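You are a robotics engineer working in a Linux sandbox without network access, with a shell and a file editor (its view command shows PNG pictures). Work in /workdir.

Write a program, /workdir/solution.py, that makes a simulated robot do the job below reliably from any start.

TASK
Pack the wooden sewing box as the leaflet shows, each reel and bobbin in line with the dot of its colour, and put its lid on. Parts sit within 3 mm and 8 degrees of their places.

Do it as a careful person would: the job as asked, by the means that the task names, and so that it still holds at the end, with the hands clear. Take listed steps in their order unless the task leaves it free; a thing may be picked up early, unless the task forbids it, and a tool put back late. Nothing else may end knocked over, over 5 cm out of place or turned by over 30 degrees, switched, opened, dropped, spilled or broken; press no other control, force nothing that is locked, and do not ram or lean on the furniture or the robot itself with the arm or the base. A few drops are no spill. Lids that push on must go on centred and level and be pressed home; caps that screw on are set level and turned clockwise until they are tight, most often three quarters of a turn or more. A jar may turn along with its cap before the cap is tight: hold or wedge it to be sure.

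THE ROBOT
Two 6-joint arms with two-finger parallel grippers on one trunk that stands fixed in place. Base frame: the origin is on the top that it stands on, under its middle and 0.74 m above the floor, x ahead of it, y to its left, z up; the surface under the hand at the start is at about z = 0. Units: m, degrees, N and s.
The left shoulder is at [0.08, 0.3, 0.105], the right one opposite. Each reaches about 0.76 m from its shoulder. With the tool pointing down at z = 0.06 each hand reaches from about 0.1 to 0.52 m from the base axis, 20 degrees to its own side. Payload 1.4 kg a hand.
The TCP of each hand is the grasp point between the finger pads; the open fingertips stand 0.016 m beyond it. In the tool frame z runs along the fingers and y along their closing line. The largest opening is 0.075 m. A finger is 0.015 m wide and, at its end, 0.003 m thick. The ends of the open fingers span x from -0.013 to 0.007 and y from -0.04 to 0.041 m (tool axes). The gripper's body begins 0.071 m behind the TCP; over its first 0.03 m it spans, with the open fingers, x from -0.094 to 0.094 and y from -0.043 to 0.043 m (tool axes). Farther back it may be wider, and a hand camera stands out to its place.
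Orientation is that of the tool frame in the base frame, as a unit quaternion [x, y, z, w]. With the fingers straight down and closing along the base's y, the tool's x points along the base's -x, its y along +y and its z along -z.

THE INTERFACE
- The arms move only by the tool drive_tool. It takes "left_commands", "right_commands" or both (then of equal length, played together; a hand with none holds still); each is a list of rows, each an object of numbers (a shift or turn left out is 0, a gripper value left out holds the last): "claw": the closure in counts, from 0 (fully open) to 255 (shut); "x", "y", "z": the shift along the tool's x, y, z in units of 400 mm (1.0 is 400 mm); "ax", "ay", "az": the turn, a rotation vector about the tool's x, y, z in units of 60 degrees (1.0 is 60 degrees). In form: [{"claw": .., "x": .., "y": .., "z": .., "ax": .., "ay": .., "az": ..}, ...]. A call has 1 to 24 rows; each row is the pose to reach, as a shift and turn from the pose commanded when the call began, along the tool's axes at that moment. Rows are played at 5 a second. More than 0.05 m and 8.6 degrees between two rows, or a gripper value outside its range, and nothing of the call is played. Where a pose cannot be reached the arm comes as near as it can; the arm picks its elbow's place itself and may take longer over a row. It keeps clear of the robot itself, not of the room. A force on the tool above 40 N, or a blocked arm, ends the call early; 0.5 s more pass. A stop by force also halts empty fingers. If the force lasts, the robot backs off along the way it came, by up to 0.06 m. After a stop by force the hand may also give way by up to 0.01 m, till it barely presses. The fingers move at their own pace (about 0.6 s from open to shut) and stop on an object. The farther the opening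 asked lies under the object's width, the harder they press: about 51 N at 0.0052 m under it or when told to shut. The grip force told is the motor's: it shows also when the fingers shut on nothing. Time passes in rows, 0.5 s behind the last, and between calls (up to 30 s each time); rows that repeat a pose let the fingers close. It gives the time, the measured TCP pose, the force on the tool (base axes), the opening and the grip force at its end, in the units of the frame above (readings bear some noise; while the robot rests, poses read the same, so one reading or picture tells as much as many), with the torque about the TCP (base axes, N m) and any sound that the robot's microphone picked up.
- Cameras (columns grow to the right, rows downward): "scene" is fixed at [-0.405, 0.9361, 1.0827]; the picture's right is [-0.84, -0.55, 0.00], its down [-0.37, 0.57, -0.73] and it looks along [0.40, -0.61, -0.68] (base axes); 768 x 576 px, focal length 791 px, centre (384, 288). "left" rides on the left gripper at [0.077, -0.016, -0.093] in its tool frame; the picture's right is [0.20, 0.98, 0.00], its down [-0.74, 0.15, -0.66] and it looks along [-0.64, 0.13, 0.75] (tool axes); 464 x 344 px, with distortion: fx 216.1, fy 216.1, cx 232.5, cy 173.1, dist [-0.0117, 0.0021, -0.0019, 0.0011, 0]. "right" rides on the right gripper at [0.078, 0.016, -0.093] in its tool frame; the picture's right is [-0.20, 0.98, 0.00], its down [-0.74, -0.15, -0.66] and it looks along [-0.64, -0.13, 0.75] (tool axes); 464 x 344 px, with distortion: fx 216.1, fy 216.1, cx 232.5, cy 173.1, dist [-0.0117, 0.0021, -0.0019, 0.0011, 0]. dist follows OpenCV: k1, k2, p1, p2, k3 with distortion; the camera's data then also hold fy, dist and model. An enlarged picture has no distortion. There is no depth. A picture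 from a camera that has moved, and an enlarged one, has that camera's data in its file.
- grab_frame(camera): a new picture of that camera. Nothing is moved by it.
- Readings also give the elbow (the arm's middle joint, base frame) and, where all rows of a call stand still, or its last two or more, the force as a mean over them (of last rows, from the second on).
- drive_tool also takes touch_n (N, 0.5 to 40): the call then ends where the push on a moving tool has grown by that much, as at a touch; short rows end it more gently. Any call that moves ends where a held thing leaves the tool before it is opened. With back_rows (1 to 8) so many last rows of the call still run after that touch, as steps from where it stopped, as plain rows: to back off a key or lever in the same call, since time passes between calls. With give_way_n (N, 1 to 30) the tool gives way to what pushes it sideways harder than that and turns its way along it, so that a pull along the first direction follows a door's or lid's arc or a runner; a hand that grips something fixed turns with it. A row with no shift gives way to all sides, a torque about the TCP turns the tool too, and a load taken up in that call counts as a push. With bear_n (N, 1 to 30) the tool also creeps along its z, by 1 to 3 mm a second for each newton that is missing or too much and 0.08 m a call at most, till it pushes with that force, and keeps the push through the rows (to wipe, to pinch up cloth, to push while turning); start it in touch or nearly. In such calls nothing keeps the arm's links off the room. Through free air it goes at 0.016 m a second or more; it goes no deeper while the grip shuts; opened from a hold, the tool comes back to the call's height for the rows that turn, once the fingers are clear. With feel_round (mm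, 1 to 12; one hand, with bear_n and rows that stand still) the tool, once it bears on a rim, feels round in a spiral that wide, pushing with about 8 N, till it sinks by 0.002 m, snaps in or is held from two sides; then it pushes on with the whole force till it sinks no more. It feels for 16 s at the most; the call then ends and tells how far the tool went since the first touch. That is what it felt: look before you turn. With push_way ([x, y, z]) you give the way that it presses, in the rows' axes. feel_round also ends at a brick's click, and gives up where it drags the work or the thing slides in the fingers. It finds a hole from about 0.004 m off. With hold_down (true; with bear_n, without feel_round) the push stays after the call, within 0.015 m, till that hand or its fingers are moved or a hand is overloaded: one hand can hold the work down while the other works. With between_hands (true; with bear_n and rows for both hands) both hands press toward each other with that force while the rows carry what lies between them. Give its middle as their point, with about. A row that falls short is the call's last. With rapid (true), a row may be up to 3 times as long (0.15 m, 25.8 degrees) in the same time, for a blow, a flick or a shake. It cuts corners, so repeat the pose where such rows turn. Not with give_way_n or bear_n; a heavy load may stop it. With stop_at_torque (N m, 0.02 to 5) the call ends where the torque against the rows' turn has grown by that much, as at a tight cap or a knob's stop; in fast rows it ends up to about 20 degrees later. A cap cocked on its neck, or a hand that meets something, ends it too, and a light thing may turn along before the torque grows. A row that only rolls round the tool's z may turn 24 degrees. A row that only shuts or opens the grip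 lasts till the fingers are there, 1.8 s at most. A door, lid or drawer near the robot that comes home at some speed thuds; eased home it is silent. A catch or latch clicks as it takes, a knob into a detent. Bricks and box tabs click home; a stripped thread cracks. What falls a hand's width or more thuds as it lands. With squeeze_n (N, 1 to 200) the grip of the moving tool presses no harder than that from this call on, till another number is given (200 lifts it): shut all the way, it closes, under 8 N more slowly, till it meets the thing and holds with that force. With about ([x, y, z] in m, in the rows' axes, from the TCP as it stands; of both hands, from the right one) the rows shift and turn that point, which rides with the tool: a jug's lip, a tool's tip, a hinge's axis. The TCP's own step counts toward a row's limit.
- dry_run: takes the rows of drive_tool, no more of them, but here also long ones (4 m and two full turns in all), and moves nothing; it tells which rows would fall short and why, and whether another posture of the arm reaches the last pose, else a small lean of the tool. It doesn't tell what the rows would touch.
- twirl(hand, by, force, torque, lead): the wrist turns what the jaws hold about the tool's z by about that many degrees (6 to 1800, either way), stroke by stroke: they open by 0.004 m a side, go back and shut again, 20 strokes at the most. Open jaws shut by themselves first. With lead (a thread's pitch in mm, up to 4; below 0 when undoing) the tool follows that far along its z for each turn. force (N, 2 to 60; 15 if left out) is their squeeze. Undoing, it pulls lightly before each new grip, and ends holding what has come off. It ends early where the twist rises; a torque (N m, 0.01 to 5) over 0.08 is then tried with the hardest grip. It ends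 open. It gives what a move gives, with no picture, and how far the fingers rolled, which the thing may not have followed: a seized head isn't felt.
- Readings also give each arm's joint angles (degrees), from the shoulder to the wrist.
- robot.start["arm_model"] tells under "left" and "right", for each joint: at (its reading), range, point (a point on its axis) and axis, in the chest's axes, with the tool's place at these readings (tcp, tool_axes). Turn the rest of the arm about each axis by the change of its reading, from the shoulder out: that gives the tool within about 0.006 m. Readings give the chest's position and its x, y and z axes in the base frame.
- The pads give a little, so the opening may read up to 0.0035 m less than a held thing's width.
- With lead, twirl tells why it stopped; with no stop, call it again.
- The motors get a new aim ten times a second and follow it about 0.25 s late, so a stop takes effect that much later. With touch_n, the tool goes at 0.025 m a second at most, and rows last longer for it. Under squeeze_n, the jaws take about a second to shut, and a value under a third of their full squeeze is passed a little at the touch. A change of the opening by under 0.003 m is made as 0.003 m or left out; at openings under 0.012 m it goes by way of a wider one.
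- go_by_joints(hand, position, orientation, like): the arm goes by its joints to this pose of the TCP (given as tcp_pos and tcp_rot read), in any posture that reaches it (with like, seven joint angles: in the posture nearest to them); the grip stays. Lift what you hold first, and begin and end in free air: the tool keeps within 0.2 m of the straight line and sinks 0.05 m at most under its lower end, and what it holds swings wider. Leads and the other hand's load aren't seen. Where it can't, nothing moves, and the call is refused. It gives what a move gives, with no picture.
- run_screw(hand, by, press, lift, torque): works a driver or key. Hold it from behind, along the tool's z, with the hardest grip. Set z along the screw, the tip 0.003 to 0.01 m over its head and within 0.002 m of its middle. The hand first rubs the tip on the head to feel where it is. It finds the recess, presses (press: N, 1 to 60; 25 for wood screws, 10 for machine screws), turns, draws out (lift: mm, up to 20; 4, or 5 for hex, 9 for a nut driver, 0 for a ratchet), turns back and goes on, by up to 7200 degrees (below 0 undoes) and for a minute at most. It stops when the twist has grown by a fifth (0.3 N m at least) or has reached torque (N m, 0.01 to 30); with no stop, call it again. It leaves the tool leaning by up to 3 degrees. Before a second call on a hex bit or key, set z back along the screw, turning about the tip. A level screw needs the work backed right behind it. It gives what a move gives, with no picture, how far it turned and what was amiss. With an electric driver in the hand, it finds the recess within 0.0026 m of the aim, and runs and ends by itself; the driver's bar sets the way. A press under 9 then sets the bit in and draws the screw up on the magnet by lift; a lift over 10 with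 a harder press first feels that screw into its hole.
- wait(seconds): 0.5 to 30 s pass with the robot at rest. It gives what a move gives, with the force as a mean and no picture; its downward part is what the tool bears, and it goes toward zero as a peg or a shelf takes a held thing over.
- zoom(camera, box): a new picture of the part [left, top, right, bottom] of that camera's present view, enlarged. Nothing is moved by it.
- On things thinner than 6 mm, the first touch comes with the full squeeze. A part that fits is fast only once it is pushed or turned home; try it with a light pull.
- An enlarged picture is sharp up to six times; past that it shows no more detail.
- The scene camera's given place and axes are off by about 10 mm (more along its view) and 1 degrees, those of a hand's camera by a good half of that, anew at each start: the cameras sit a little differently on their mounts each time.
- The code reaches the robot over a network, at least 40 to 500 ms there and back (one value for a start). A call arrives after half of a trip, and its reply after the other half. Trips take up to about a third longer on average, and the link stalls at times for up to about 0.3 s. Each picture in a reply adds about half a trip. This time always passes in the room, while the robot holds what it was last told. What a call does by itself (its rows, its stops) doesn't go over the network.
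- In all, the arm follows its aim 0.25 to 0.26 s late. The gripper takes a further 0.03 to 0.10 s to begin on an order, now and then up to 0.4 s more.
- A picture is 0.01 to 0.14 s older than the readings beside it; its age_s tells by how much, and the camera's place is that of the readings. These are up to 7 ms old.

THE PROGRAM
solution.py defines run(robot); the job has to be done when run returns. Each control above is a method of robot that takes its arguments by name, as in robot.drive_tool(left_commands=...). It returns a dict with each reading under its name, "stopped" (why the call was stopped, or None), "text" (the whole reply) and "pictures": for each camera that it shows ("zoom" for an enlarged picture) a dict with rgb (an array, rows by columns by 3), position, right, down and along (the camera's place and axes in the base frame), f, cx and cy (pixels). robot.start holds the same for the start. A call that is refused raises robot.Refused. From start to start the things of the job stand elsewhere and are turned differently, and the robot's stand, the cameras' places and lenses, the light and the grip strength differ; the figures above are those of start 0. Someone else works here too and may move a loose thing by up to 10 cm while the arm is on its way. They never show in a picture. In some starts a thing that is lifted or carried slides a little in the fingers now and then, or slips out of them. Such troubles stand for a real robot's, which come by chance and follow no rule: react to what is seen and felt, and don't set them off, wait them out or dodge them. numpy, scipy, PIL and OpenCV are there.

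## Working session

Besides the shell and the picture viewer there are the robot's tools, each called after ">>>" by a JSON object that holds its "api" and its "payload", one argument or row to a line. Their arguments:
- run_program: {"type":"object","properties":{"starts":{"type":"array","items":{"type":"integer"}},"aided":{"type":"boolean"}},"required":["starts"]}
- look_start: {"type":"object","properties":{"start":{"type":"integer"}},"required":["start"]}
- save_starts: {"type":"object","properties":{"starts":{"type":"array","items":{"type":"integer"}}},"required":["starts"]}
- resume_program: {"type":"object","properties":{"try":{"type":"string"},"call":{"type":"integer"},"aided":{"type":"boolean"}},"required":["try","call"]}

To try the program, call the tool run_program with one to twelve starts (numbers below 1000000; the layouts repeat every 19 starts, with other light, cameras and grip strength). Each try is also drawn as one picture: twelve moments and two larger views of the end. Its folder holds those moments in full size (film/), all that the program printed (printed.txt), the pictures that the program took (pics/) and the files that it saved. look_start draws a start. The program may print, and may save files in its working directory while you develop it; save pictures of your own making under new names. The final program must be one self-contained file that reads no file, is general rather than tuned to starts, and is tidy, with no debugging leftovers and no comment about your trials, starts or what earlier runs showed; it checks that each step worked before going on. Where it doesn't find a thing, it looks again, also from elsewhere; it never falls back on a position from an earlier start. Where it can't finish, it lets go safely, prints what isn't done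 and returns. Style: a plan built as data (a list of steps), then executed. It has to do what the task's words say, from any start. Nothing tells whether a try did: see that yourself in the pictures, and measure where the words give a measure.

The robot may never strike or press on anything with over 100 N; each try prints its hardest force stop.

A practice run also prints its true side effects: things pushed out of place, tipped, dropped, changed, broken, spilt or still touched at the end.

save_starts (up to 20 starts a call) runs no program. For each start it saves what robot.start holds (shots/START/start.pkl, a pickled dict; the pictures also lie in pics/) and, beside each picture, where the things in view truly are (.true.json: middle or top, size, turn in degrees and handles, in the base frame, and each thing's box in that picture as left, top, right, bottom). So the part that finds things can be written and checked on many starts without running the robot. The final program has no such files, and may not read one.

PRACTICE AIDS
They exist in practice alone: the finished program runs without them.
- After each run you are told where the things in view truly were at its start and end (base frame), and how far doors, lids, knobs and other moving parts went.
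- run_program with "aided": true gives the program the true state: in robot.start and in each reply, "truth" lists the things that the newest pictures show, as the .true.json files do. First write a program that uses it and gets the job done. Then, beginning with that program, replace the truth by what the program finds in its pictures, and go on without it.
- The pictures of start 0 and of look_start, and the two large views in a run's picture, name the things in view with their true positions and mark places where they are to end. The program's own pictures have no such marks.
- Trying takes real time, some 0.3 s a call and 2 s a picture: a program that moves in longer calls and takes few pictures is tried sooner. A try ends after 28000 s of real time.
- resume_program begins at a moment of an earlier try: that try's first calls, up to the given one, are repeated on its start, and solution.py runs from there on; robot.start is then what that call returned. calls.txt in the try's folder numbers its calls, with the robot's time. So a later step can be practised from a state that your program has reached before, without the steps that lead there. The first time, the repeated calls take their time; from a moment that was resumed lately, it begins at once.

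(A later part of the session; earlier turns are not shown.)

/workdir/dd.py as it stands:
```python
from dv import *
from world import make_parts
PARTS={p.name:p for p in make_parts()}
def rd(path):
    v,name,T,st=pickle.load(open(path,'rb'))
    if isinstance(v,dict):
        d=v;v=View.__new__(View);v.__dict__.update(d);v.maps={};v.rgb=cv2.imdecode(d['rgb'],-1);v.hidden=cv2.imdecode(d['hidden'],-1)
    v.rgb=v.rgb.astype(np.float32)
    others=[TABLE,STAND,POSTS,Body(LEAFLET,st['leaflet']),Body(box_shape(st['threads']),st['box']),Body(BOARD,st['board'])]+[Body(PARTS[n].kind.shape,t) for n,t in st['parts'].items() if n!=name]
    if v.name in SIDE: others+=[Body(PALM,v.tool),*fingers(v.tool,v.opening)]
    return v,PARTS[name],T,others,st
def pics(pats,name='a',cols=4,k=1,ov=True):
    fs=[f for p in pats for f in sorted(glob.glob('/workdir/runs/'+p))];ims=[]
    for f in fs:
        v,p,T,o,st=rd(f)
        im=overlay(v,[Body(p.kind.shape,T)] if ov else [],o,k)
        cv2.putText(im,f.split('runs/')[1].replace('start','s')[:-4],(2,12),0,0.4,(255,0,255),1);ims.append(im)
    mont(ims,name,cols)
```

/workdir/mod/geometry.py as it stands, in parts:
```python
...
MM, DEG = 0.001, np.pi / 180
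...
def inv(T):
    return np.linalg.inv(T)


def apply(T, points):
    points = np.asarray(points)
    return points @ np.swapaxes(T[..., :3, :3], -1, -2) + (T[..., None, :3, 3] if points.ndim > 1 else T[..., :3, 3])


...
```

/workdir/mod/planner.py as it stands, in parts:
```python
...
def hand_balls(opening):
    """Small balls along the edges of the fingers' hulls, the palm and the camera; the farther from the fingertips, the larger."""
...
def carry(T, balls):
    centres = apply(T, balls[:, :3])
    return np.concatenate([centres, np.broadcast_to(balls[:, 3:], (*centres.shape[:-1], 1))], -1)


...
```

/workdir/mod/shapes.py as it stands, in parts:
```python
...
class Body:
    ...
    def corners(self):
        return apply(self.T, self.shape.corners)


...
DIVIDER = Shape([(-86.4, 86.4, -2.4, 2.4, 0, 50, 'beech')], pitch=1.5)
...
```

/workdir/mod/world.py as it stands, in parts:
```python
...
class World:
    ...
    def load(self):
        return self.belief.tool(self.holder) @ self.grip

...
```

```bash
cd /workdir; cat mod/shapes.py
```

```text
from geometry import *

# ---------------------------------------------------------------- shapes

PAINT = dict(wall=(165, 110, 70), beech=(228, 195, 145), felt=(52, 70, 70), table=(195, 195, 195), board=(150, 110, 80),
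             lid=(195, 135, 85), white=(235, 235, 235), black=(50, 50, 55), red=(200, 55, 55), blue=(65, 105, 205),
             yellow=(225, 190, 50), pink=(240, 155, 200), green=(65, 140, 85), purple=(125, 70, 190), brass=(215, 145, 30),
             gold=(235, 190, 80), chalk=(150, 190, 245), steel=(200, 190, 185), grip=(55, 55, 58), bore=(70, 55, 40),
             plate=(85, 85, 92), foot=(140, 140, 142), paper=(240, 240, 240), ink=(110, 65, 35))
PAINTS, RGB = list(PAINT), np.array(list(PAINT.values()), float)
THREADS = ('white', 'black', 'red', 'blue', 'yellow')


class Shape:
    """A rigid thing made of blocks (x0, x1, y0, y1, z0, z1, paint), upright rounds (x, y, z0, z1, r0, r1, bore, paint)
    and wedges (four corners, the four corners that they are joined to, paint), all in mm."""

    def __init__(self, blocks=(), rounds=(), wedges=(), pitch=2.0):
        self.blocks = np.sort(np.array([b[:6] for b in blocks], float).reshape(-1, 3, 2)) * MM
        self.rounds = np.array([r[:7] for r in rounds], float).reshape(-1, 7) * MM
        self.paints = np.array([PAINTS.index(s[-1]) for s in (*blocks, *rounds, *wedges)])
        self.hulls, planes, lines, circles, flanks = [], [], [], [], []
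        for b in self.blocks:
            corners = np.array(list(itertools.product(*b)))
            self.hulls.append(corners)
            lines += [(corners[i], corners[i | bit]) for i in range(8) for bit in (1, 2, 4) if not i & bit]
        for x, y, z0, z1, r0, r1, bore in self.rounds:
            a = np.arange(16) * np.pi / 8
            self.hulls.append(np.vstack([np.c_[x + r * np.cos(a), y + r * np.sin(a), z + 0 * a] for z, r in ((z0, r0), (z1, r1))]))
            circles += [(x, y, round(z, 3 if z1 - z0 < 0.3 * MM else 6), r) for z, r in ((z0, r0), (z1, r1), (z0, bore), (z1, bore)) if r > 0]
            n = round((z1 - z0) / MM / pitch * 1.5)
            flanks += [(x, y, z0 + t * (z1 - z0), r0 + t * (r1 - r0), (r1 - r0) / (z1 - z0)) for t in (np.arange(n) + 0.5) / max(n, 1)]
        for a, b, _ in wedges:
            a, b = np.array(a) * MM, np.array(b) * MM
            self.hulls.append(np.vstack([a, b]))
            planes.append(np.resize(ConvexHull(self.hulls[-1]).equations, (12, 4)))
            lines += [*zip(a, b), *zip(a, np.roll(a, 1, 0))]
        points, ways = [], []
        for p, q in lines:
            n = int(np.clip(length(q - p) / MM / pitch + 0.4, 1, 60))
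            points.append(p + (q - p) * (np.arange(n)[:, None] + 0.5) / n)
            ways.append(np.tile(unit(q - p), (n, 1)))
        for x, y, z, r in sorted(set(circles)):
            a = np.linspace(0, 2 * np.pi, max(10, round(2 * np.pi * r / MM / pitch)), endpoint=False)
            points.append(np.c_[x + r * np.cos(a), y + r * np.sin(a), z + 0 * a])
            ways.append(np.c_[-np.sin(a), np.cos(a), 0 * a])
        self.points, self.ways, self.flanks = np.vstack(points), np.vstack(ways), np.array(flanks).reshape(-1, 5)
        self.wedges, self.middles = np.array(planes), np.array([hull.mean(0) for hull in self.hulls])
        self.reaches = np.array([length(hull - hull.mean(0)).max() for hull in self.hulls])
        self.lo, self.hi = self.points.min(0), self.points.max(0)
        self.centre = (self.lo + self.hi) / 2
        self.radius = length(np.vstack(self.hulls) - self.centre).max()
        self.corners = np.array(list(itertools.product(*zip(self.lo, self.hi))))

    def edges(self, eye):
        """Points on the creases and on the outline as seen from eye, and the edges' directions there."""
        x, y, z, r, slope = self.flanks.T
        half = np.arccos(np.clip((r + slope * (eye[Z] - z)) / (np.hypot(eye[X] - x, eye[Y] - y) + 1e-9), -1, 1))
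        points, ways = [self.points], [self.ways]
        for a in np.arctan2(eye[Y] - y, eye[X] - x) + np.array([half, -half]):
            points.append(np.c_[x + r * np.cos(a), y + r * np.sin(a), z])
            ways.append(unit(np.c_[slope * np.cos(a), slope * np.sin(a), np.ones(len(a))]))
        return np.vstack(points), np.vstack(ways)

    def hit(self, eye, rays):
        """Wherever rays meet the shape, the farthest first: which ray, how far, the normal and the paint."""
        o = eye - self.middles
        piece, ray = np.nonzero((o @ rays.T) ** 2 > (dot(o, o) - self.reaches ** 2)[:, None])
        rays, first, found = np.where(np.abs(rays) < 1e-9, 1e-9, rays), 0, [(ray[:0], np.zeros(0), np.zeros((0, 3)), ray[:0])]
        for pieces, faces in ((self.blocks, block_faces), (self.rounds, round_faces), (self.wedges, wedge_faces)):
            some = slice(*np.searchsorted(piece, (first, first + len(pieces))))
            if some.stop > some.start:
                for t, met, normal, inner in faces(pieces[piece[some] - first], eye, rays[ray[some]]):
                    k = np.flatnonzero(met & (t > 0))
                    found.append((ray[some][k], t[k], normal(k), np.where(inner, PAINTS.index('bore'), self.paints[piece[some][k]])))
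            first += len(pieces)
        ray, t, normal, paint = map(np.concatenate, zip(*found))
        order = np.argsort(-t)
        return ray[order], t[order], normal[order], paint[order]


def block_faces(blocks, eye, rays):
    t0, t1 = ((blocks[..., k] - eye).T / rays.T for k in (0, 1))
    near, far = np.minimum(t0, t1), np.maximum(t0, t1)
    t = np.maximum(np.maximum(near[X], near[Y]), near[Z])
    yield t, (t < far[X]) & (t < far[Y]) & (t < far[Z]), lambda k: -np.sign(rays[k]) * (near[:, k] == t[k]).T, False


def round_faces(rounds, eye, rays):
    x, y, z0, z1, r0, r1, bore = rounds.T
    (u, v, w), x, y, z, half = rays.T, eye[X] - x, eye[Y] - y, eye[Z] - (z0 + z1) / 2, (z1 - z0) / 2
    t = (np.copysign(half, z) - z) / w
    rho = np.hypot(x + t * u, y + t * v)
    yield t, (rho >= bore) & (rho < np.where(z > 0, r1, r0)), lambda k: np.sign(z[k, None]) * (0, 0, 1), False
    cone = (r1 - r0) / (z1 - z0)
    for r, slope, root in (((r0 + r1) / 2 + cone * z, cone, -1), (bore, 0 * cone, 1)):
        a, b = u * u + v * v - (slope * w) ** 2, u * x + v * y - r * slope * w
        square = b * b - a * (x * x + y * y - r * r)
        t = (root * np.sqrt(np.abs(square)) - b) / (a + 1e-18)
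        px, py = x + t * u, y + t * v
        yield (t, (square > 0) & (np.abs(z + t * w) < half),
               lambda k: unit(np.stack([-root * px[k], -root * py[k], -slope[k] * np.hypot(px[k], py[k])], 1)), root > 0 and bore.max() < 7.6 * MM)


def wedge_faces(planes, eye, rays):
    slope = dot(planes[..., :3], rays[:, None]) + 1e-12
    t = -(planes[..., :3] @ eye + planes[..., 3]) / slope
    near = np.where(slope < 0, t, 0).max(1)
    yield near, near < np.where(slope < 0, np.inf, t).min(1), lambda k: np.zeros((len(k), 3)), False


class Body:
    def __init__(self, shape, T):
        self.shape, self.T = shape, T

    @property
    def centre(self):
        return self.T[:3, :3] @ self.shape.centre + self.T[:3, 3]

    @property
    def corners(self):
        return apply(self.T, self.shape.corners)


def cast(eye, rays, bodies):
    """What each ray meets first: the distance, which body, its paint and the colour that it should show."""
    n = len(rays)
    depth, who, paint, light = np.full(n, 9.0), np.full(n, -1), np.full(n, PAINTS.index('foot')), np.ones(n)
    o, radii = eye - np.array([body.centre for body in bodies]), np.array([body.shape.radius for body in bodies])
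    within = (o @ rays.T) ** 2 > (dot(o, o) - radii ** 2)[:, None]
    for i in np.flatnonzero(within.any(1)):
        j, T = np.flatnonzero(within[i]), bodies[i].T
        ray, t, normal, coat = bodies[i].shape.hit((eye - T[:3, 3]) @ T[:3, :3], rays[j] @ T[:3, :3])
        near = t < depth[j[ray]]
        j = j[ray[near]]
        depth[j], who[j], paint[j], light[j] = t[near], i, coat[near], 0.5 + 0.5 * np.maximum(normal[near] @ T[Z, :3], -0.3)
    return depth, who, paint, RGB[paint] * light[:, None]


def buried(points, bodies, slack=2 * MM):
    """The share of some points that lie well inside other bodies."""
    inside = np.zeros(len(points), bool)
    for body in bodies:
        P, (x, y, z0, z1, r0, r1, _) = apply(inv(body.T), points)[:, None], body.shape.rounds.T
        inside |= ((P > body.shape.blocks[..., 0] + slack) & (P < body.shape.blocks[..., 1] - slack)).all(2).any(1)
        inside |= ((np.hypot(P[..., X] - x, P[..., Y] - y) < np.minimum(r0, r1) - slack) & (P[..., Z] > z0 + slack) & (P[..., Z] < z1 - slack)).any(1)
    return inside.mean()


def frame(x, y, z0, z1, inner, outer, paint):
    """Four walls round a rectangle; inner and outer are half sizes."""
    return [block for s in (-1, 1) for block in (
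        (x - outer[0], x + outer[0], y + s * inner[1], y + s * outer[1], z0, z1, paint),
        (x + s * inner[0], x + s * outer[0], y - inner[1], y + inner[1], z0, z1, paint))]


def lathe(*rounds):
    return Shape(rounds=[(0, 0, *r) for r in rounds], pitch=1.2)


QUARTERS = list(itertools.product((-1, 1), repeat=2))
FLOOR, SHELF, RIM = 8.6, 32.1, 68
COLUMNS, DOT_ROW = [-108 + 37 * i for i in range(5)], -41


@functools.cache
def box_shape(dots=()):
    blocks = [*frame(0, 0, 0, RIM, (130.2, 87.1), (138, 95), 'wall'), (-130.2, 130.2, -87.1, 87.1, 1, FLOOR, 'felt'),
              (-130.2, 56, -87.1, -36.2, FLOOR, SHELF, 'beech'), *frame(100, -62, FLOOR, 22, (20.7, 4.7), (23.9, 7.9), 'beech'),
              *((64 + 3.25 * s, 64 + 6.7 * s, 82.3 * t, 87.1 * t, FLOOR, 54.7, 'wall') for s, t in QUARTERS)]
    rounds = [(-34, -2, FLOOR, 14.25, 27.7, 27.7, 24.6, 'beech'), (100, 52, FLOOR, 16.2, 23.7, 23.7, 20.55, 'beech'),
              (100, -26, FLOOR, 24.2, 11.6, 11.6, 8.45, 'beech'), (100, 6, FLOOR, 26.6, 8.5, 8.5, 0, 'beech'),
              (100, 6, 26.6, 35.5, 5.7, 5.7, 0, 'beech'), (100, 6, 35.5, 38.6, 5.7, 2.8, 0, 'beech')]
    for x in COLUMNS:
        rounds += [(x, 50, FLOOR, 33, 3.3, 3.3, 0, 'beech'), (x, 50, 33, 34.7, 3.3, 1.9, 0, 'beech'),
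                   (x, -56, SHELF, 40.3, 2.55, 2.55, 0, 'beech'), (x, -56, 40.3, 41.3, 2.55, 1.3, 0, 'beech')]
    return Shape(blocks, rounds + [(x, DOT_ROW, SHELF, SHELF + 0.2, 4.4, 4.4, 0, dot) for x, dot in zip(COLUMNS, dots)])


TRAY = [(-139.9, 139.9, -119.8, 119.8, 0, 6, 'board'), *((135.4 * s, 139.9 * s, -119.8, 119.8, 6, 9.6, 'board') for s in (-1, 1))]
LID_BOARD = Shape(TRAY)
BOARD = Shape([*TRAY, *frame(9.9, 93.1, 6, 19.7, (4.7, 20.8), (8, 23.9), 'beech'),
               *((122 + 3.2 * s, 122 + 9 * s, 54.2 * t, 65.8 * t, 6, 19.5, 'beech') for s, t in QUARTERS)],
              [(9.9, 31.1, 6, 18, 11.9, 11.9, 8.8, 'beech'),
               *((x, y, 6, 11.5, 2.1, 2.1, 0, 'beech') for x, y in ((-110, 31), (-110, -31), (-110, -93), (-50, 31), (-50, -93)))])
LEAFLET = Shape([*((*strip, -210, 210, -2, 0, 'paper') for strip in itertools.pairwise([*range(0, 81, 9), *range(81, 298, 27)])),
                 (14, 81, -186, -86, 0, 0.2, 'ink')], pitch=4)
TABLE = Body(Shape([(-55, 800, -900, 1200, -30, 0, 'table')], pitch=100), np.eye(4))
STAND = Body(Shape([(24.6, 94.8, 200.7 * s, 400 * s, 0, 2, 'plate') for s in (-1, 1)], [(0, 0, 0, 44, 50, 50, 0, 'foot')]), np.eye(4))
POSTS = Body(Shape(rounds=[(0, 0, 44, 68, 43, 43, 0, 'grip'), (0, 0, 68, 108, 34, 30, 0, 'grip'), (-10, 0, 108, 175, 26, 26, 0, 'grip'),
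                           *((60, 300 * s, 2, 140, 42, 42, 0, 'grip') for s in (-1, 1))]), np.eye(4))

# A finger's sections along the tool's z: z, back, front, thickness (mm).
FINGER = np.array([(16, -4.8, 4.7, 1.1), (13.4, -8.1, 7, 1.9), (-6.7, -23.9, 6.8, 5.4), (-20, -32.3, 8.2, 7.8),
                   (-42, -47, 9.1, 16.1), (-53, -60, 10, 22.5), (-61, -88, 11, 27.5), (-72, -88, 11, 27.5)])
PALM = Shape([(-94, 8, -43, 43, -95, -70, 'grip')], pitch=20)


@functools.cache
def finger_shape(side):
    """A finger; its edges are only true to life away from its root."""
    rings = [[(back, 0, z), (front, 0, z), (front, side * thick, z), (back + 0.3 * thick, 0.7 * side * thick, z)]
             for z, back, front, thick in FINGER]
    shape = Shape(wedges=[(a, b, 'grip') for a, b in zip(rings, rings[1:])], pitch=1.0)
    true = shape.points[:, Z] > -41 * MM
    shape.points, shape.ways = shape.points[true], shape.ways[true]
    return shape


def fingers(tool, opening):
    return [Body(finger_shape(side), tool @ shift(y=side * opening / 2)) for side in (-1, 1)]


def reel_shape(thread):
    return lathe((0, 1, 14.4, 15, 3.9, 'beech'), (1, 3, 15, 15, 3.9, 'beech'), (3, 41, 14.25, 14.25, 3.9, thread), (41, 43, 15, 15, 3.9, 'beech'),
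                 (43, 44, 15, 14.4, 3.9, 'beech'), (44, 44.1, 12.5, 12.5, 4.5, thread), (-0.1, 0, 12.5, 12.5, 4.5, thread))


def bobbin_shape(thread):
    return lathe((0, 0.8, 10.27, 10.27, 3.1, thread), (0.8, 10.8, 9.5, 9.5, 3.1, thread), (10.8, 11.6, 10.27, 10.27, 3.1, thread))


DOME = [(25.7 + 14.9 * np.sin(a), 19.5 * np.cos(a)) for a in np.linspace(-16.4, 88, 10) * DEG]
CUSHION = lathe((0, 21.5, 20.25, 20.25, 0, 'beech'), *((z0, z1, r0, r1, 0, 'green') for (z0, r0), (z1, r1) in zip(DOME, DOME[1:])))
TAPE = lathe((0, 2, 22, 24, 0, 'pink'), (2, 16, 24, 24, 0, 'pink'), (16, 18, 24, 22, 0, 'pink'), (18, 18.1, 7, 7, 0, 'white'))
TUBE = lathe((0, 1, 7, 7.9, 0, 'purple'), (1, 24, 7.9, 7.9, 0, 'purple'), (24, 28, 7.9, 7.9, 0, 'steel'), (28, 51, 7.9, 7.9, 0, 'purple'),
             (51, 52, 7.9, 7, 0, 'purple'))
THIMBLE = lathe((0, 2, 9.1, 9.1, 7.5, 'brass'), (2, 4, 9.1, 8.5, 7.3, 'brass'), (4, 18, 8.5, 7.6, 6.5, 'brass'), (18, 21.1, 7.6, 6, 0, 'brass'),
                (21.1, 22, 6, 0.1, 0, 'gold'))
CHALK = Shape([(-19.6, 19.6, -3.9, 3.9, 0, 39.8, 'chalk')], pitch=1.0)
DIVIDER = Shape([(-86.4, 86.4, -2.4, 2.4, 0, 50, 'beech')], pitch=1.5)
LID = Shape([(-129, 129, -86, 86, 0, 6, 'beech'), (-138, 138, -95, 95, 6, 12, 'lid'), (-29.6, 29.6, -8.6, 8.6, 12, 36.1, 'beech')])
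```

```bash
cd /workdir; export OMP_NUM_THREADS=1; python - <<'E'
from dd import *
from planner import *
for n in (74,88,100,116,132,147,164,183):
    v,p,T,o,st=rd(f'runs/027_start8/d{n:04d}_load_divider.pkl')
    B=inv(st['box'])
    tool=B@v.tool
    D=B@T
    print(n,'tool',tool[:3,3]/MM,'z',tool[:3,2],'x',tool[:3,0],'cam',apply(B,v.eye)/MM)
    print('    div corners',(apply(D,DIVIDER.corners[[0,1,4,5]])/MM).round(1).tolist())
    b=carry(tool,hand_balls(0.005))/MM
    print('    lowest balls',b[np.argsort(b[:,2]-b[:,3])[:3]].round(0).tolist())
E
```

```text
74 tool [ 65.  -57.1 102.6] z [-0.   0.5 -0.9] x [-0.  -0.9 -0.5] cam [  88.1 -179.1  149.6]
    div corners [[61.9, 87.5, 55.3], [62.2, 87.5, 105.3], [62.0, -85.3, 55.2], [62.3, -85.3, 105.2]]
    lowest balls [[68.0, -53.0, 86.0, 1.0], [67.0, -53.0, 86.0, 1.0], [62.0, -53.0, 86.0, 1.0]]
88 tool [ 63.2 -57.4  88.6] z [ 0.   0.5 -0.8] x [-0.  -0.8 -0.5] cam [  85.4 -181.8  129.3]
    div corners [[61.2, 89.4, 49.4], [60.7, 86.6, 99.4], [61.0, -83.1, 39.8], [60.5, -85.9, 89.7]]
    lowest balls [[60.0, -53.0, 73.0, 1.0], [61.0, -53.0, 73.0, 1.0], [66.0, -53.0, 73.0, 1.0]]
100 tool [ 75.1 -43.   98.1] z [-0.   0.5 -0.8] x [-0.  -0.8 -0.5] cam [  97.5 -166.8  140.7]
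    div corners [[70.3, 103.1, 55.7], [70.0, 102.2, 105.7], [72.5, -69.7, 52.8], [72.3, -70.5, 102.8]]
    lowest balls [[79.0, -39.0, 82.0, 1.0], [78.0, -38.0, 82.0, 1.0], [73.0, -38.0, 82.0, 1.0]]
116 tool [ 64.  -57.1  88.9] z [ 0.   0.5 -0.9] x [-0.  -0.9 -0.5] cam [  84.5 -179.   137.4]
    div corners [[62.8, 89.5, 48.1], [62.5, 88.0, 98.1], [60.9, -83.2, 42.9], [60.6, -84.7, 92.9]]
    lowest balls [[68.0, -53.0, 73.0, 1.0], [66.0, -53.0, 73.0, 1.0], [61.0, -53.0, 73.0, 1.0]]
132 tool [ 63.  -56.9  86.8] z [ 0.   0.5 -0.9] x [-0.  -0.9 -0.5] cam [  84.2 -177.7  137.7]
    div corners [[60.2, 89.9, 48.0], [59.6, 87.9, 97.9], [60.5, -82.8, 41.2], [59.9, -84.7, 91.2]]
    lowest balls [[67.0, -54.0, 70.0, 1.0], [65.0, -54.0, 70.0, 1.0], [60.0, -53.0, 71.0, 1.0]]
147 tool [ 62.9 -56.1  84.6] z [ 0.   0.5 -0.9] x [-0.  -0.9 -0.5] cam [  85.1 -175.3  138.6]
    div corners [[59.1, 91.2, 49.0], [58.7, 88.9, 98.9], [60.4, -81.4, 41.0], [59.9, -83.8, 90.9]]
    lowest balls [[59.0, -53.0, 68.0, 1.0], [60.0, -53.0, 68.0, 1.0], [65.0, -53.0, 68.0, 1.0]]
164 tool [ 72.9 -55.5  82.7] z [ 0.   0.5 -0.9] x [-0.  -0.9 -0.5] cam [  94.4 -175.   136.4]
    div corners [[69.3, 91.7, 47.0], [68.6, 89.7, 97.0], [70.1, -80.9, 39.9], [69.4, -83.0, 89.8]]
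    lowest balls [[69.0, -52.0, 66.0, 1.0], [70.0, -52.0, 66.0, 1.0], [75.0, -52.0, 66.0, 1.0]]
183 tool [ 62.6 -54.8  80.5] z [ 0.   0.5 -0.9] x [-0.  -0.9 -0.5] cam [  84.  -175.3  132. ]
    div corners [[58.5, 92.8, 45.3], [57.9, 90.9, 95.3], [59.4, -79.8, 38.6], [58.8, -81.8, 88.6]]
    lowest balls [[59.0, -51.0, 64.0, 1.0], [60.0, -51.0, 64.0, 1.0], [65.0, -51.0, 64.0, 1.0]]
```

```bash
cd /workdir; cat mod/world.py; grep -h -A14 '^divider' runs/02[2-7]_start*/dev.txt | grep -E 'take|put cost' | head -60
```

```text
from planner import *

# ---------------------------------------------------------------- the things of the job


@dataclasses.dataclass(eq=False)
class Part:
    """seat is its place in the box (mm, degrees), catch how high above that it can be caught, and play how far off,
    along and across, it still goes in; tight is the least force that presses it home. T is where it was last seen;
    it is lost when it was missed there since, and vouched for when a search has then found it in that very place."""
    name: str
    kind: Kind
    seat: tuple
    catch: float
    play: tuple
    tight: float = 0
    T: np.ndarray = None
    packed: bool = False
    lost: bool = False
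    vouched: bool = False
    tries: int = 0

    @property
    def body(self):
        return Body(self.kind.shape, self.T)


def make_parts():
    """The parts, those first that are the easiest to tell from the rest."""
    flat = [(22, 0, 0, 8, 0), (28, 0, 0, 8, 0.25), (33, 0, 0, 8, 1.25), (22, 90, 0, 40, 1), (28, 90, 0, 40, 1.25), (22, 90, 3.5, 40, 2), (28, 90, 3.5, 40, 2.25)]
    along = [(height, 0, offset, 5, abs(offset) / 25 + height / 30 - 1) for height in (30, 38) for offset in (0, -25, 25, -50, 50, -68, 68)]
    return [Part('lid', Kind(LID, 'lid', heights(18, 24), 2, 1, 0), (0, 0, RIM - 6, 0), 6, (1.1, 1.1), 19),
            Part('tape measure', Kind(TAPE, 'pink', heights(48, 14.5, 12.8), drop=1.5), (-34, -2, FLOOR, 0), 5.7, (1.6, 1.6)),
            Part('pincushion', Kind(CUSHION, 'green', heights(40, 17, 20, 23), flips=1, drop=4), (100, 52, FLOOR, 0), 7.6, (0.9, 0.9)),
            Part('needle tube', Kind(TUBE, 'purple', heights(16, 34, 43), lean=6, drop=5), (100, -26, FLOOR, 0), 15.6, (0.9, 0.9)),
            Part('divider', Kind(DIVIDER, 'beech', along, 2, 2, 0), (64, 0, FLOOR, 90), 46.1, (6, 0.7)),
            *(Part(f'{t} reel', Kind(reel_shape(t), t, heights(30, 26, 33), drop=5), (0, 50, FLOOR, 0), 26.1, (1.5, 1.5)) for t in THREADS[::-1]),
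            Part('chalk', Kind(CHALK, 'chalk', flat, 2, 4, 6, 4), (100, -62, FLOOR, 0), 13.4, (3, 0.6)),
            Part('thimble', Kind(THIMBLE, 'brass', [*heights(18, 8, 11), (16.3, 0, 0, 17, 2)], flips=1, drop=3), (100, 6, 26.6, 0), 12, (2, 2)),
            *(Part(f'{t} bobbin', Kind(bobbin_shape(t), t, heights(20, 7.4, 8.6, 9.8)), (0, -56, SHELF, 0), 9.2, (1.3, 1.3), 12)
              for t in THREADS[::-1])]


BOX_AREA, BOARD_AREA, LID_AREA = ((0.14, 0.55), (-0.08, 0.42)), ((0.14, 0.55), (-0.38, 0.1)), ((0.12, 0.56), (0.22, 0.72))
PART_AREAS = (((0.27, 0.57), (-0.38, 0.13)), ((0.01, 0.32), (-0.38, 0.13)))
UNEXPLORED = Body(Shape([(100, 520, -400, 700, 0, 70, 'table'), (520, 760, -400, 700, 0, 250, 'paper')], pitch=100), np.eye(4))
ASIDE = {hand: np.array([(base, *bend, 0, 0) for base in bases for bend in ((-60, 120, 80), (-35, 125, 70), (-75, 150, 45), (0, 80, 80))]) * DEG
         for hand, bases in (('left', (75, 0, 40, 110, 140, -35)), ('right', (0, 30, 60)))}


def grid(area, n=7, height=0.02):
    return np.array([(x, y, height) for x in np.linspace(*area[0], n) for y in np.linspace(*area[1], n)])


def around(point, reach):
    return (point[X] - reach, point[X] + reach), (point[Y] - reach, point[Y] + reach)


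class World:
    """What is known of the table, and the looks that keep it up to date."""

    def __init__(self, robot):
        self.robot, self.belief = robot, Belief(robot.start)
        self.arms = {hand: Arm(robot, hand, self.belief) for hand in SIDE}
        self.gain = {name: white_balance(picture['rgb']) for name, picture in robot.start['pictures'].items()}
        self.lens = {name: View(name, picture, self.gain[name]) for name, picture in robot.start['pictures'].items()}
        self.parts = {part.name: part for part in make_parts()}
        self.landmarks, self.props, self.wall, self.dots = {}, {}, -0.39, np.zeros((5, 5))
        self.surveyed, self.held, self.holder, self.grip = False, None, None, None

    # ------------------------------------------------------------ bodies

    def landmark(self, name):
        return Body(self.landmarks[name], self.belief.place(name))

    def goal(self, part):
        x, y, z, yaw = part.seat
        if part.kind.colour in THREADS:
            x = COLUMNS[self.threads().index(part.kind.colour)]
        return self.belief.place('box') @ shift(x * MM, y * MM, z * MM) @ turn(Z, yaw * DEG)

    def threads(self):
        """The dots' colours from one end of the shelf to the other."""
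        return tuple(THREADS[k] for k in linear_sum_assignment(self.dots)[1])

    def load(self):
        return self.belief.tool(self.holder) @ self.grip

    def things(self, *but):
        for part in self.parts.values():
            if part.packed or part is self.held:
                part.T = self.goal(part) if part.packed else self.load()
        return [part.body for part in self.parts.values() if part.T is not None and part not in but]

    def fixtures(self, *but):
        return [STAND, POSTS, *self.props.values(), *(self.landmark(name) for name in self.landmarks if name not in but)]

    def scenery(self, view, *but):
        """All bodies that a view may show, but for some."""
        bodies = [TABLE, *self.fixtures(*but), *self.things(*but)]
        if view.name in SIDE:
            bodies += [Body(PALM, view.tool), *fingers(view.tool, view.opening)]
        return bodies

    def terrain(self, *but):
        wall = Body(Shape([(-90, 760, -600, self.wall / MM, 0, 600, 'table')], pitch=100), np.eye(4))
        return Terrain([wall, *self.fixtures(), *self.things(self.held, *but), *([] if self.surveyed else [UNEXPLORED])])

    # ------------------------------------------------------------ moving about

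    def travel(self, hand, goal, opening=None, then=()):
        """Takes an arm to some joint angles, if it can then go on to others."""
        arm = self.arms[hand]
        if np.abs(goal - arm.q).max() > 0.8 * DEG:
            balls = hand_balls(round(max(arm.opening, opening or 0), 2))[::2]
            if self.held and hand == self.holder:
                points = apply(self.grip, self.held.kind.outline[::2])
                balls = np.vstack([balls, np.c_[points, np.full(len(points), MM)]])
            for way in routes(self.belief, self.terrain(), hand, goal, balls)[:12:3]:
                if arm.allowed([*way, *then]):
                    return arm.follow(way, opening)
            raise NoWay(f'no free way for the {hand} arm')

    def park(self, *hands):
        for hand in hands:
            try:
                self.travel(hand, PARKED[hand])
            except NoWay:
                self.arms[hand].rise(0.05)
                self.travel(hand, PARKED[hand])

    def unblock(self, points):
        """Moves the arms to where they hide the fewest of some points from the scene camera."""
        eye = self.belief.camera('scene')[:3, 3]
        rays = unit(points - eye)
        for hand, postures in ASIDE.items():
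            balls = self.belief.balls(hand, np.vstack([self.belief.q[hand], postures]))
            centres = balls[..., :3] - eye
            hidden = ((centres ** 2).sum(-1)[..., None] - (centres @ rays.T) ** 2 < (balls[..., 3:] + 0.01) ** 2).any(1).mean(1)
            cost = hidden[1:] + 0.015 * length(postures - self.belief.q[hand]) + 0.02
            for k in np.argsort(cost)[:np.sum(cost < hidden[0])]:
                with contextlib.suppress(NoWay):
                    self.travel(hand, postures[k])
                    break

    def visit(self, hand, point, side=0.0, distance=0.18):
        """Turns a hand's camera on a point, from so far to the side; tells whether it could."""
        out = point - SHOULDER[hand]
        yaw, tilt, far = np.array(list(itertools.product(np.arange(-75, 76, 15) * DEG, np.arange(0, 46, 15) * DEG, (0.1, 0.13, 0.17, 0.22)))).T
        tools = shift(*point) @ turn(Z, np.arctan2(out[Y], out[X]) + yaw) @ turn(Y, np.pi - tilt) @ shift(0.35 * far - 0.04, 0, -far)
        q, (other,) = self.belief.joints(hand, tools), set(SIDE) - {hand}
        cost = np.where((joint_room(q) > 3 * DEG) & (tools[:, Z, 3] > 0.11), np.abs(yaw - side) + tilt + 8 * np.abs(far - distance), np.inf)
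        for k in np.argsort(cost)[:min(np.isfinite(cost).sum(), 4)]:
            with contextlib.suppress(NoWay):
                self.park(other)
                self.travel(hand, q[k], opening=WIDE)
                return True
        return False

    # ------------------------------------------------------------ looking

    def picture(self, name, points=None, most=6.0):
        """A view of a camera, enlarged up to most times to hold some points."""
        if points is None:
            picture = self.robot.grab_frame(camera=name)['pictures'][name]
        else:
            lens = self.lens[name]
            lens.T = self.belief.camera(name)
            uv = np.clip(lens.project(points), 0, lens.size)
            size = np.clip((np.ptp(uv, axis=0) / lens.size).max(), 1 / most, 1) * lens.size
            corner = np.clip((uv.min(0) + uv.max(0) - size) / 2, 0, lens.size - size)
            picture = self.robot.zoom(camera=name, box=np.r_[corner, corner + size].astype(int).tolist())['pictures']['zoom']
        view = View(name, picture, self.gain[name])
        if name in SIDE:
            self.belief.moved(name, inverse(name, view.T @ inv(self.belief.origin[name])))
            view.tool, view.opening = self.belief.tool(name), self.arms[name].opening
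        view.T = self.belief.camera(name)
        for hand in set(SIDE) - {name}:
            view.hide(self.belief.balls(hand)[1:])
        view.hide(POLE)
        view.truth = self.robot.truth  # dev
        return view

    def align(self, view, *but):
        """Corrects the belief by the landmarks in a view, and tells how well each one that should show did."""
        scores, board = {}, self.belief.place('board') if 'board' in self.landmarks else None
        for name in [name for name in self.landmarks if name not in but]:
            body = self.landmark(name)
            if view.shows(view.project(apply(body.T, body.shape.points[::7]))).mean() > 0.03:
                fit = self.belief.learn(view, functools.partial(self.belief.place, name), [body], self.scenery(view, name, *but))
                scores |= {name: fit.score} if fit.count >= 40 else {}
                if view.name in SIDE:
                    view.tool = self.belief.tool(view.name)
        if board is not None:
            for thing in (*self.parts.values(), *self.props.values()):
                if thing.T is not None:
                    thing.T = self.belief.place('board') @ inv(board) @ thing.T
        return scores

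    def overview(self, area, *but):
        self.unblock(grid(area))
        view = self.picture('scene', grid(area))
        self.align(view, *but)
        return view

    def calibrate(self, hand):
        """Finds how the camera sits on a hand, from its open fingers; tells whether they showed well."""
        view = self.picture(hand, apply(self.belief.tool(hand), [(x, y, z) for x, z in ((0.01, 0.035), (-0.05, -0.05)) for y in (-0.06, 0.06)]))

        def fitted(guess):
            belief = copy.deepcopy(self.belief)
            belief.state(hand)[:3] = guess
            fit = belief.learn(view, lambda x: belief.tool(hand, x=x), fingers(view.tool, view.opening), [], noise=spread(0.2, 0.15))
            return fit.score * min(fit.count / 200, 1), belief

        score, best = max(map(fitted, np.vstack([np.zeros(3), np.eye(3), -np.eye(3)]) * (7, 7, 11) * MM), key=lambda tried: tried[0])
        dev('calibrate', hand, f'{score:.2f}', best.state(hand) / np.repeat([MM, DEG], 3))
        if score > 0.6:
            self.belief.x, self.belief.P = best.x, best.P
        return score > 0.6
  take right cost 1.0 room 96.0 above -1.1
  put cost 0.7 room 11.8 True [365.5  66.3   8.6]
  take right cost 0.6 room 64.4 above -1.3
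  put cost 0.2 room 14.6 True [267.7  98.6   8.6]
  take right cost 0.7 room 59.0 above -0.6
  put cost 0.3 room 14.4 True [234.7 123.2   8.6]
  put cost 0.3 room 16.6 True [235.3 123.4   8.6]
  take right cost 1.0 room 68.0 above -1.4
  put cost 0.6 room 8.2 True [312.4  79.6   8.6]
  take right cost 3.6 room 74.3 above -0.5
  put cost 2.0 room 11.7 True [246.9 273.2   8.6]
  put cost 1.9 room 11.2 True [247.6 272.6   8.6]
  put cost 2.0 room 14.3 True [247.6 272.6   8.6]
  put cost 1.9 room 12.8 True [247.6 272.6   8.6]
  take right cost 1.3 room 72.5 above -1.1
  put cost 0.8 room 6.7 True [313.   81.1   8.6]
  take right cost 4.9 room 67.0 above -1.9
  put cost 4.4 room 88.0 False [170.   0.   0.]
  take left cost 0.2 room 92.5 above -0.5
  put cost 0.1 room 9.7 True [336.7 169.4   8.6]
  take left cost 0.5 room 99.5 above -0.4
  put cost 0.4 room 12.2 True [407.1 225.3   8.6]
  take right cost 2.2 room 17.2 above -0.6
  put cost 1.2 room 12.0 True [247.1 226.6   8.6]
  take right cost 5.0 room 24.2 above -2.3
  put cost 4.4 room 90.7 False [190. -60.   0.]
  take left cost 0.2 room 98.3 above -0.6
  put cost 0.1 room 19.8 True [364.2 294.8   8.6]
  take right cost 3.2 room 17.0 above -0.0
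  put cost 1.6 room 16.5 True [243.4 260.8   8.6]
  take left cost 5.1 room 26.8 above -1.0
  put cost 1.0 room 7.7 True [337.4 167.1   8.6]
  take right cost 6.5 room 29.3 above -0.0
  take right cost 6.0 room 25.2 above -0.0
```

```bash
cd /workdir; cat mod/search.py
```

```text
from world import *

# ---------------------------------------------------------------- finding things

SURE, LIKELY = 0.66, 0.55
LEVEL, ASKEW = spread((0, 0, 0.5), (0.5, 0.5, 0)), spread((2, 2, 2), (10, 10, 10))
HOLDERS = {DIVIDER: shift(0.122, 0, 0.006) @ turn(Z, 90 * DEG), CHALK: shift(0.01, 0.093, 0.006) @ turn(Z, 90 * DEG)}
PARTS_AREA = (0.01, 0.57), (-0.38, 0.13)


class Finder(World):
    """Finds the box, the board, the leaflet and the parts, wherever they are."""

    def best_rectangle(self, view, shape, height, area, *but):
        """The pose of a box, board or lid anywhere in an area, and the share of its edges that the view shows."""
        others, found = self.scenery(view, *but), [(None, 0.0)]
        for T in shift(z=6 * MM * (shape is LID)) @ np.array(rectangles(view, shape.hi[:2], height, area, 7)):
            for twin in (T, T @ turn(Z, np.pi))[:1 + (shape is not LID)]:
                for cov in (spread((7, 7, 4), (0.6, 0.6, 2)), spread(4, 0.7)):
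                    fit = Fit(view, [Body(shape, twin)], others, twin[:3, 3], cov)
                    twin = fit.motion @ twin
                    if fit.score < 0.25:
                        break
                found.append((twin, fit.score * min(fit.count / 150, 1)))
            if max(score for _, score in found) > 0.62:
                break
        return max(found, key=lambda f: f[1])

    def find_rectangle(self, shape, height, area, *but):
        for widen in (0, 0.05, 0.12):
            wider = tuple((lo - widen, hi + widen) for lo, hi in area)
            view = self.overview(wider, *but)
            T, score = self.best_rectangle(view, shape, height, wider, *but)
            if score > 0.45:
                return T, view
        raise Trouble('the box, its lid or the board is not to be seen')

    def find_landmark(self, name, shape, height, area):
        T, view = self.find_rectangle(shape, height, area, name)
        self.landmarks[name] = shape
        self.belief.put(name, shift(*T[:2, 3]) @ turn(Z, np.arctan2(T[Y, X], T[X, X])), spread((8, 8, 0), (0, 0, 1.5)))
        self.align(view)
        return view

    def find_lid(self, area):
        """The lid lies level, on its board or on the table."""
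        lid = self.parts['lid']
        T, view = self.find_rectangle(LID, 0.018, area, lid)
        ray, height = T[:3, 3] - view.eye, self.ground(T[:3, 3], lid) if self.surveyed else 6 * MM
        lid.T, lid.lost = shift(*view.eye + ray * (height - view.eye[Z]) / ray[Z]) @ turn(Z, np.arctan2(T[Y, X], T[X, X])), False

    def find_leaflet(self):
        """The leaflet stands behind the board and the box, leaning back."""
        board = self.belief.place('board')
        view = self.overview(((board[X, 3] + 0.14, board[X, 3] + 0.34), (board[Y, 3] + 0.03, board[Y, 3] + 0.56)))
        guesses = board @ shift(0.165, np.array([0.3, 0.25, 0.35, 0.2, 0.4]), 0.002) @ turn(Y, -58 * DEG)
        fits = [(Fit(view, [Body(LEAFLET, T)], self.scenery(view), T[:3, 3], spread((8, 18, 0.5), (0.1, 1, 2))), T) for T in guesses]
        fit, T = max(fits, key=lambda f: f[0].score)
        self.props['leaflet'] = Body(LEAFLET, fit.motion @ T if fit.score > 0.5 else guesses[0])

    def read_dots(self, view):
        points = apply(self.belief.place('box'), np.array([(x, DOT_ROW, SHELF) for x in COLUMNS]) * MM)
        uv, clear = view.project(points), cast(view.eye, unit(points - view.eye), self.scenery(view))[0] > length(points - view.eye) - 2 * MM
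        colours, expected = sample(view.rgb, uv), RGB[[PAINTS.index(t) for t in THREADS]]
        self.dots += (clear & view.shows(uv))[:, None] * length(colours[:, None] - expected)

    def ground(self, point, part):
        """The height of the table, board, floor, shelf or lid that a part would rest on at a point."""
        tops = [0.0]
        for body in (*self.fixtures(), *(b for b in self.things(part) if b.shape is LID)):
            blocks, p = body.shape.blocks, apply(inv(body.T), point)[:2]
            wide = (np.ptp(blocks[:, :2], axis=2) > 0.04) & (blocks[:, :2, 0] < p) & (p < blocks[:, :2, 1])
            tops += list(blocks[wide.all(1), Z, 1] + body.T[Z, 3])
        return max(tops)

    def resting(self, part, view, seed, pitch, yaw):
        """A part, so turned, that rests where a view sees the point seed."""
        shape, ray = part.kind.shape, seed - view.eye
        R = turn(Z, yaw) @ turn(Y, pitch) @ shift(*-shape.centre)
        for _ in range(2):
            seed = view.eye + ray * (self.ground(seed, part) - apply(R, part.kind.outline)[:, Z].min() - view.eye[Z]) / ray[Z]
        return Body(shape, shift(*seed) @ R)

    def postures(self, part, view, seed):
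        """Likely poses of a part at a seed, each with the freedom that goes with it: standing, lying or leaning."""
        kind, others = part.kind, self.scenery(view, part)
        for pitches, yaws, freedom in (((0,), range(0, 1 if kind.round else 180, 20), LEVEL),
                                       ((90,), range(0, 180 if len(kind.flips) > 1 else 360, 36), LEVEL), ((20, 45), range(0, 360, 72), ASKEW)):
            cov = freedom + spread((4, 4, 0), (0, 0, 15))
            patches = [Patch(view, self.resting(part, view, seed, p * DEG, yaw * DEG), others, kind.colour) for p in pitches for yaw in yaws]
            T, match = max((patch.search(cov, 3) for patch in patches if patch.seen > 0.15), key=lambda t: t[1], default=(None, 0))
            if match > 0.25:
                sighting = Sighting(view, Body(kind.shape, T), others, kind.colour, cov * 0.5)
                if sighting.quality > 0.42:
                    yield sighting.T, freedom

    def confirm(self, part, T, freedom, views):
        """A part's pose as all views that show it there have it, and how well they agree with it."""
        shape, cov, votes = part.kind.shape, freedom + spread((3, 3, 0), (0, 0, 4)), []
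        for view in views:
            body, others = Body(shape, T), self.scenery(view, part)
            if view.shows(view.project(body.corners)).any() and Patch(view, body, others, part.kind.colour).seen > 0.3:
                sighting = Sighting(view, body, others, part.kind.colour, cov)
                votes.append(((sighting.match + sighting.score) / 2, sighting.seen * min(view.pixels_per_metre(body.centre) * MM, 1.5)))
                if votes[-1][0] > LIKELY:
                    T, cov = sighting.T, sighting.cov + spread((1.5, 1.5, 0), (0, 0, 1)) + 0.1 * freedom
                elif len(votes) > 1 and max(votes)[0] < LIKELY:
                    break
        quality, weight = np.array([(0.3, 0.2), *votes]).T
        doubt = buried(apply(T, part.kind.outline), [*self.fixtures(), *self.things(part)]) + 0.05 * (freedom is ASKEW)
        return T, quality @ weight / weight.sum() - doubt

    def candidates(self, part, views, area):
        shape, wooden = part.kind.shape, [self.landmark(name) for name in self.landmarks]
        if shape in HOLDERS:
            yield self.belief.place('board') @ HOLDERS[shape], LEVEL
        for view in views:
            known = [*self.things(part), self.props['leaflet'], STAND, POSTS, *(fingers(view.tool, view.opening) if view.name in SIDE else [])]
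            for seed in blobs(view, part.kind.colour, min(shape.hi[X], 0.02), shape.centre[Z] + 5 * MM, area, known, wooden, 3):
                yield from self.postures(part, view, seed)

    def find(self, part, views, area, least, witnesses=()):
        """Looks for a part in some views; others may bear out what they show."""
        best = None, least
        for T, freedom in self.candidates(part, views, area):
            best = max(best, self.confirm(part, T, freedom, [*views, *witnesses]), key=lambda b: b[1])
            if best[1] > SURE:
                break
        if best[0] is not None:
            part.T, part.lost = best[0], False
            part.quality = best[1]  # dev
        return best[0] is not None

    def glance(self, hand, point, side=0.0, distance=0.18):
        """A view of a point from a hand's camera, if that hand gets there."""
        if not self.visit(hand, point, side, distance):
            return []
        view = self.picture(hand)
        self.align(view)
        return [view]

    def glimpse(self, point, side=0.0, distance=0.16):
        """A view of a point from the hand that is nearer to it, or else from the other."""
        first, second = sorted(SIDE, key=lambda hand: length(self.arms[hand].tool[:3, 3] - point) + length(SHOULDER[hand] - point))
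        return self.glance(first, point, side, distance) or self.glance(second, point, side, distance)

    def looks(self, point):
        """Views of the place round a point and then of the whole table, each with the area to search in it."""
        if point is not None:
            yield [self.overview(around(point, 0.14))], around(point, 0.14)
            for side in (0, 0.9, -0.9):
                yield self.glimpse(point * (1, 1, 0), side, 0.2), around(point, 0.16)
        for x, y in itertools.product((0.13, 0.43), (-0.25, 0.05, 0.35)):
            yield [self.overview(around((x, y), 0.17))], around((x, y), 0.17)
        for y, x in itertools.product((-0.15, 0, -0.3, 0.15, 0.35), (0.45, 0.3, 0.13)):
            yield self.glimpse(np.array([x, y, 0]), 0, 0.2), around((x, y), 0.14)

    def hunt(self, part):
        """Looks for a part that was not seen or is no longer where it was, till a second, closer look bears it out."""
        last, seen = part.T, []
        if part.kind.shape is LID:
            self.find_lid(around(last[:3, 3], 0.28))
        for views, area in self.looks(None if last is None else part.body.centre) if part.lost else ():
            if self.find(part, views, area, LIKELY - 0.07, seen[-3:]):
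                closer = self.glimpse(part.body.centre, 0.5, 0.13)
                closer += [self.picture(view.name, part.body.centre + grid(around((0, 0), 0.04), 2, 0), 3) for view in closer]
                dev('  hunt', part.name, part.body.centre / MM, f'{part.quality:.2f}', len(seen))
                if self.find(part, closer[::-1] + views, around(part.body.centre, 0.025), LIKELY - 0.03):
                    break
                part.T, part.lost = last, True
            seen += views
        if part.lost:
            raise Trouble(f'the {part.name} is not to be seen')
        dev('  found', part.name, part.body.centre / MM, part.T[Z, :3])
        part.vouched = last is not None and length(part.body.centre - apply(last, part.kind.shape.centre)) < 6 * MM

    def review(self, view, part):
        """Follows up the loose neighbours of a part that a view does not show where they were."""
        for other in self.neighbours(part, 0.16):
            patch = Patch(view, other.body, self.scenery(view, other), other.kind.colour)
            if patch.seen > 0.6 and (match := patch.search(spread((2.5, 2.5, 1), 2), 2)[1]) < 0.3:
                before = other.body.centre  # dev
                self.find(other, [view], around(other.body.centre, 0.13), LIKELY + 0.05)
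                dev('  review', other.name, f'{match:.2f}', (other.body.centre - before) / MM)

    def neighbours(self, part, reach):
        """The loose parts near a part, the nearest first."""
        loose = [other for other in self.parts.values() if other.T is not None and not other.packed and other.kind.shape is not LID]
        apart = {other: length(apply(other.T, other.kind.outline) - part.body.centre).min() for other in loose if other is not part}
        return sorted((other for other in apart if apart[other] < reach), key=apart.get)

    def check_landmarks(self):
        """Finds the box and the board again, if they are no longer where they were."""
        for name, height in (('box', RIM * MM), ('board', 6 * MM)):
            middle = self.belief.place(name)[:3, 3]
            self.belief.loosen(name, spread((1, 1, 0), (0, 0, 0.3)))
            self.unblock(grid(around(middle, 0.14)))
            score = self.align(self.picture('scene', grid(around(middle, 0.17)))).get(name, 0)
            dev('  landmark', name, f'{score:.2f}')
            if score < 0.6:
                with contextlib.suppress(Trouble):
                    self.find_landmark(name, self.landmarks[name], height, around(middle, 0.27))
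                    dev('  REFOUND', (self.belief.place(name)[:3, 3] - middle) / MM)

    # ------------------------------------------------------------ the first look round

    def wake(self):
        """Lifts the hands out of the way, and finds how the cameras sit."""
        for arm in self.arms.values():
            if arm.tool[Z, 3] < 0.16:
                arm.follow([arm.q - np.array([0, 20, 0, 0, 0, 0]) * DEG])
        self.park(*SIDE)
        for hand in SIDE:
            if not any(self.calibrate(hand) for _ in range(2)):
                raise Trouble(f'the {hand} camera does not show its fingers')
        self.belief.learn(self.picture('scene'), lambda x: np.eye(4), [STAND], [TABLE, POSTS])

    def find_box(self):
        """Finds the box, its lid, the board and the leaflet, and reads the dots."""
        views = [self.find_landmark('box', box_shape(), RIM * MM, BOX_AREA)]
        self.find_landmark('board', BOARD, 6 * MM, BOARD_AREA)
        self.wall = min(self.wall, self.belief.place('board')[Y, 3] - 0.3)
        self.find_leaflet()
        self.find_lid(LID_AREA)
        self.props['lid board'] = Body(LID_BOARD, shift(z=-6 * MM) @ self.parts['lid'].T)
        for side in (0, -0.8):
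            views += self.glance('left', self.belief.place('box')[:3, 3], side)
        for view in views:
            self.read_dots(view)
        if (self.dots.argmin(1) != linear_sum_assignment(self.dots)[1]).sum() > 1:
            raise Trouble('the dots are hard to tell apart')
        self.landmarks['box'] = box_shape(self.threads())
        dev('dots', self.threads(), self.dots.argmin(1))

    def find_parts(self):
        """Finds the parts; one that stays hidden is searched for when its turn comes."""
        views = [self.overview(area) for area in PART_AREAS]
        for hand, x, y, side in (('left', 0, 0.08, 0), ('right', -0.1, 0, 0), ('right', 0.05, 0, 0.6), ('right', 0.03, -0.08, -0.4)):
            views += self.glance(hand, self.belief.place('board')[:3, 3] + (x, y, 0), side)
        for least, part in itertools.product((LIKELY + 0.05, LIKELY - 0.05), self.parts.values()):
            if part.T is None:
                part.lost = not self.find(part, views, PARTS_AREA, least)
        for part in self.parts.values():
            if part.lost:
                dev('unseen', part.name)
                with contextlib.suppress(Trouble):
                    self.hunt(part)
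        self.surveyed = True
```

```bash
cd /workdir; cat mod/dev.py; python - <<'E'
import pickle
L=pickle.load(open('runs/027_start8/log.pkl','rb'))
print(type(L),len(L))
for e in L[222:229]:
    print(str(e)[:1500]); print()
E
```

```text
from shapes import *
import time,pickle,copy,os
np.set_printoptions(precision=1,suppress=True,linewidth=200)
T0=time.time();RESUME=None
def clock(): return round(time.time()-T0)
def dev(*a,**k):
    with open('dev.txt','a') as f: print(*a,file=f,**k)
def keep(w,name):
    d=dict(x=w.belief.__dict__,arms={h:{k:v for k,v in a.__dict__.items() if k not in('robot','belief')} for h,a in w.arms.items()},
           parts={n:(p.T,p.packed,p.lost,p.tries) for n,p in w.parts.items()},held=w.held and w.held.name,props={k:b.T for k,b in w.props.items()},
           lens={k:(v.f,v.c) for k,v in w.lens.items()},
           **{k:getattr(w,k) for k in ('gain','wall','dots','surveyed','holder','width','perch','grip','first_grip')})
    pickle.dump(d,open(f'{name}.pkl','wb'))
def restore(w,path):
    d=pickle.load(open(path,'rb'));w.belief.__dict__.update(d['x'])
    for h,a in d['arms'].items(): w.arms[h].__dict__.update(a)
    for n,v in d['parts'].items(): p=w.parts[n];p.T,p.packed,p.lost,p.tries=v;p.tries=0
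    for k in ('gain','wall','dots','surveyed','holder','width','perch','grip','first_grip'): setattr(w,k,d[k])
    for k,(f,c) in d['lens'].items(): w.lens[k].f,w.lens[k].c=f,c
    w.held=d['held'] and w.parts[d['held']];w.landmarks=dict(box=box_shape(w.threads()),board=BOARD);w.props={k:Body(LEAFLET if k=='leaflet' else LID_BOARD,T) for k,T in d['props'].items()}
def resume(job,left):
    if RESUME:
        run,n=RESUME
        if 'scene' in job.robot.start['pictures']: pass
        restore(job,f'/workdir/runs/{run}/state{n}.pkl');job.robot.n=n
        return left[3:]
    return [s for s in left if not s.parts or not ONLY or any(k in p for k in ONLY for p in s.parts)]
BIAS=np.zeros(3)
ONLY=()
class Counted:
    """numbers the calls like calls.txt"""
    def __init__(s,r,n=0):
        s.r,s.n,s.start,s.Refused,s.t,s.truth=r,n,r.start,r.Refused,0,None
        if RESUME: s.start=pickle.load(open(f'/workdir/runs/{RESUME[0]}/start.pkl','rb'))
        pickle.dump(dict(s.start),open('start.pkl','wb'))
    def __getattr__(s,k):
        def f(**a):
            s.n+=1;o=getattr(s.r,k)(**a);s.t=o.get('time',s.t)
            if k in('drive_tool','wait'):
                with open('log.pkl','ab') as fl: pickle.dump((s.n,a,{x:y for x,y in o.items() if x not in('pictures','truth')}),fl)
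            if k in('zoom','grab_frame'):
                s.truth=o.get('truth')
                for t in s.truth or ():
                    if 'sewing box' in t['name'] and 'lid' not in t['name']: s.box=t
            return o
        return f
def true_off(w,view,part,T):
    """true minus believed centre, relative to the box"""
    b=w.robot.__dict__.get('box');ts=[t for t in view.truth or () if part.name.split()[-1] in t['name']]
    if not b or not ts: return ''
    B=w.belief.place('box');Bt=shift(*b['centre'][:2])@turn(Z,np.arctan2(B[1,0],B[0,0]) if abs((np.arctan2(B[1,0],B[0,0])/DEG-b['yaw']+90)%180-90)<1.2 else b['yaw']*DEG)
    c=apply(Bt@inv(B)@T,part.kind.shape.centre);t=min(ts,key=lambda t:length(c-t['centre']))
    return f"TRUE {(t['centre']-c)/MM} t{t['tilt']}"
def dump(w,view,part,T,tag):
    v={k:x for k,x in view.__dict__.items() if k not in('hsv','maps')};v['rgb']=cv2.imencode('.png',np.clip(np.round(view.rgb),0,255).astype(np.uint8))[1];v['hidden']=cv2.imencode('.png',view.hidden)[1]
    w.things();st=dict(parts={n:p.T for n,p in w.parts.items() if p.T is not None},box=w.belief.place('box'),board=w.belief.place('board'),leaflet=w.props['leaflet'].T,threads=w.threads())
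    pickle.dump((v,part.name,T,st),open(f'd{w.robot.n:04d}_{tag}_{part.name.replace(" ","_")}.pkl','wb'))
<class 'tuple'> 3
```

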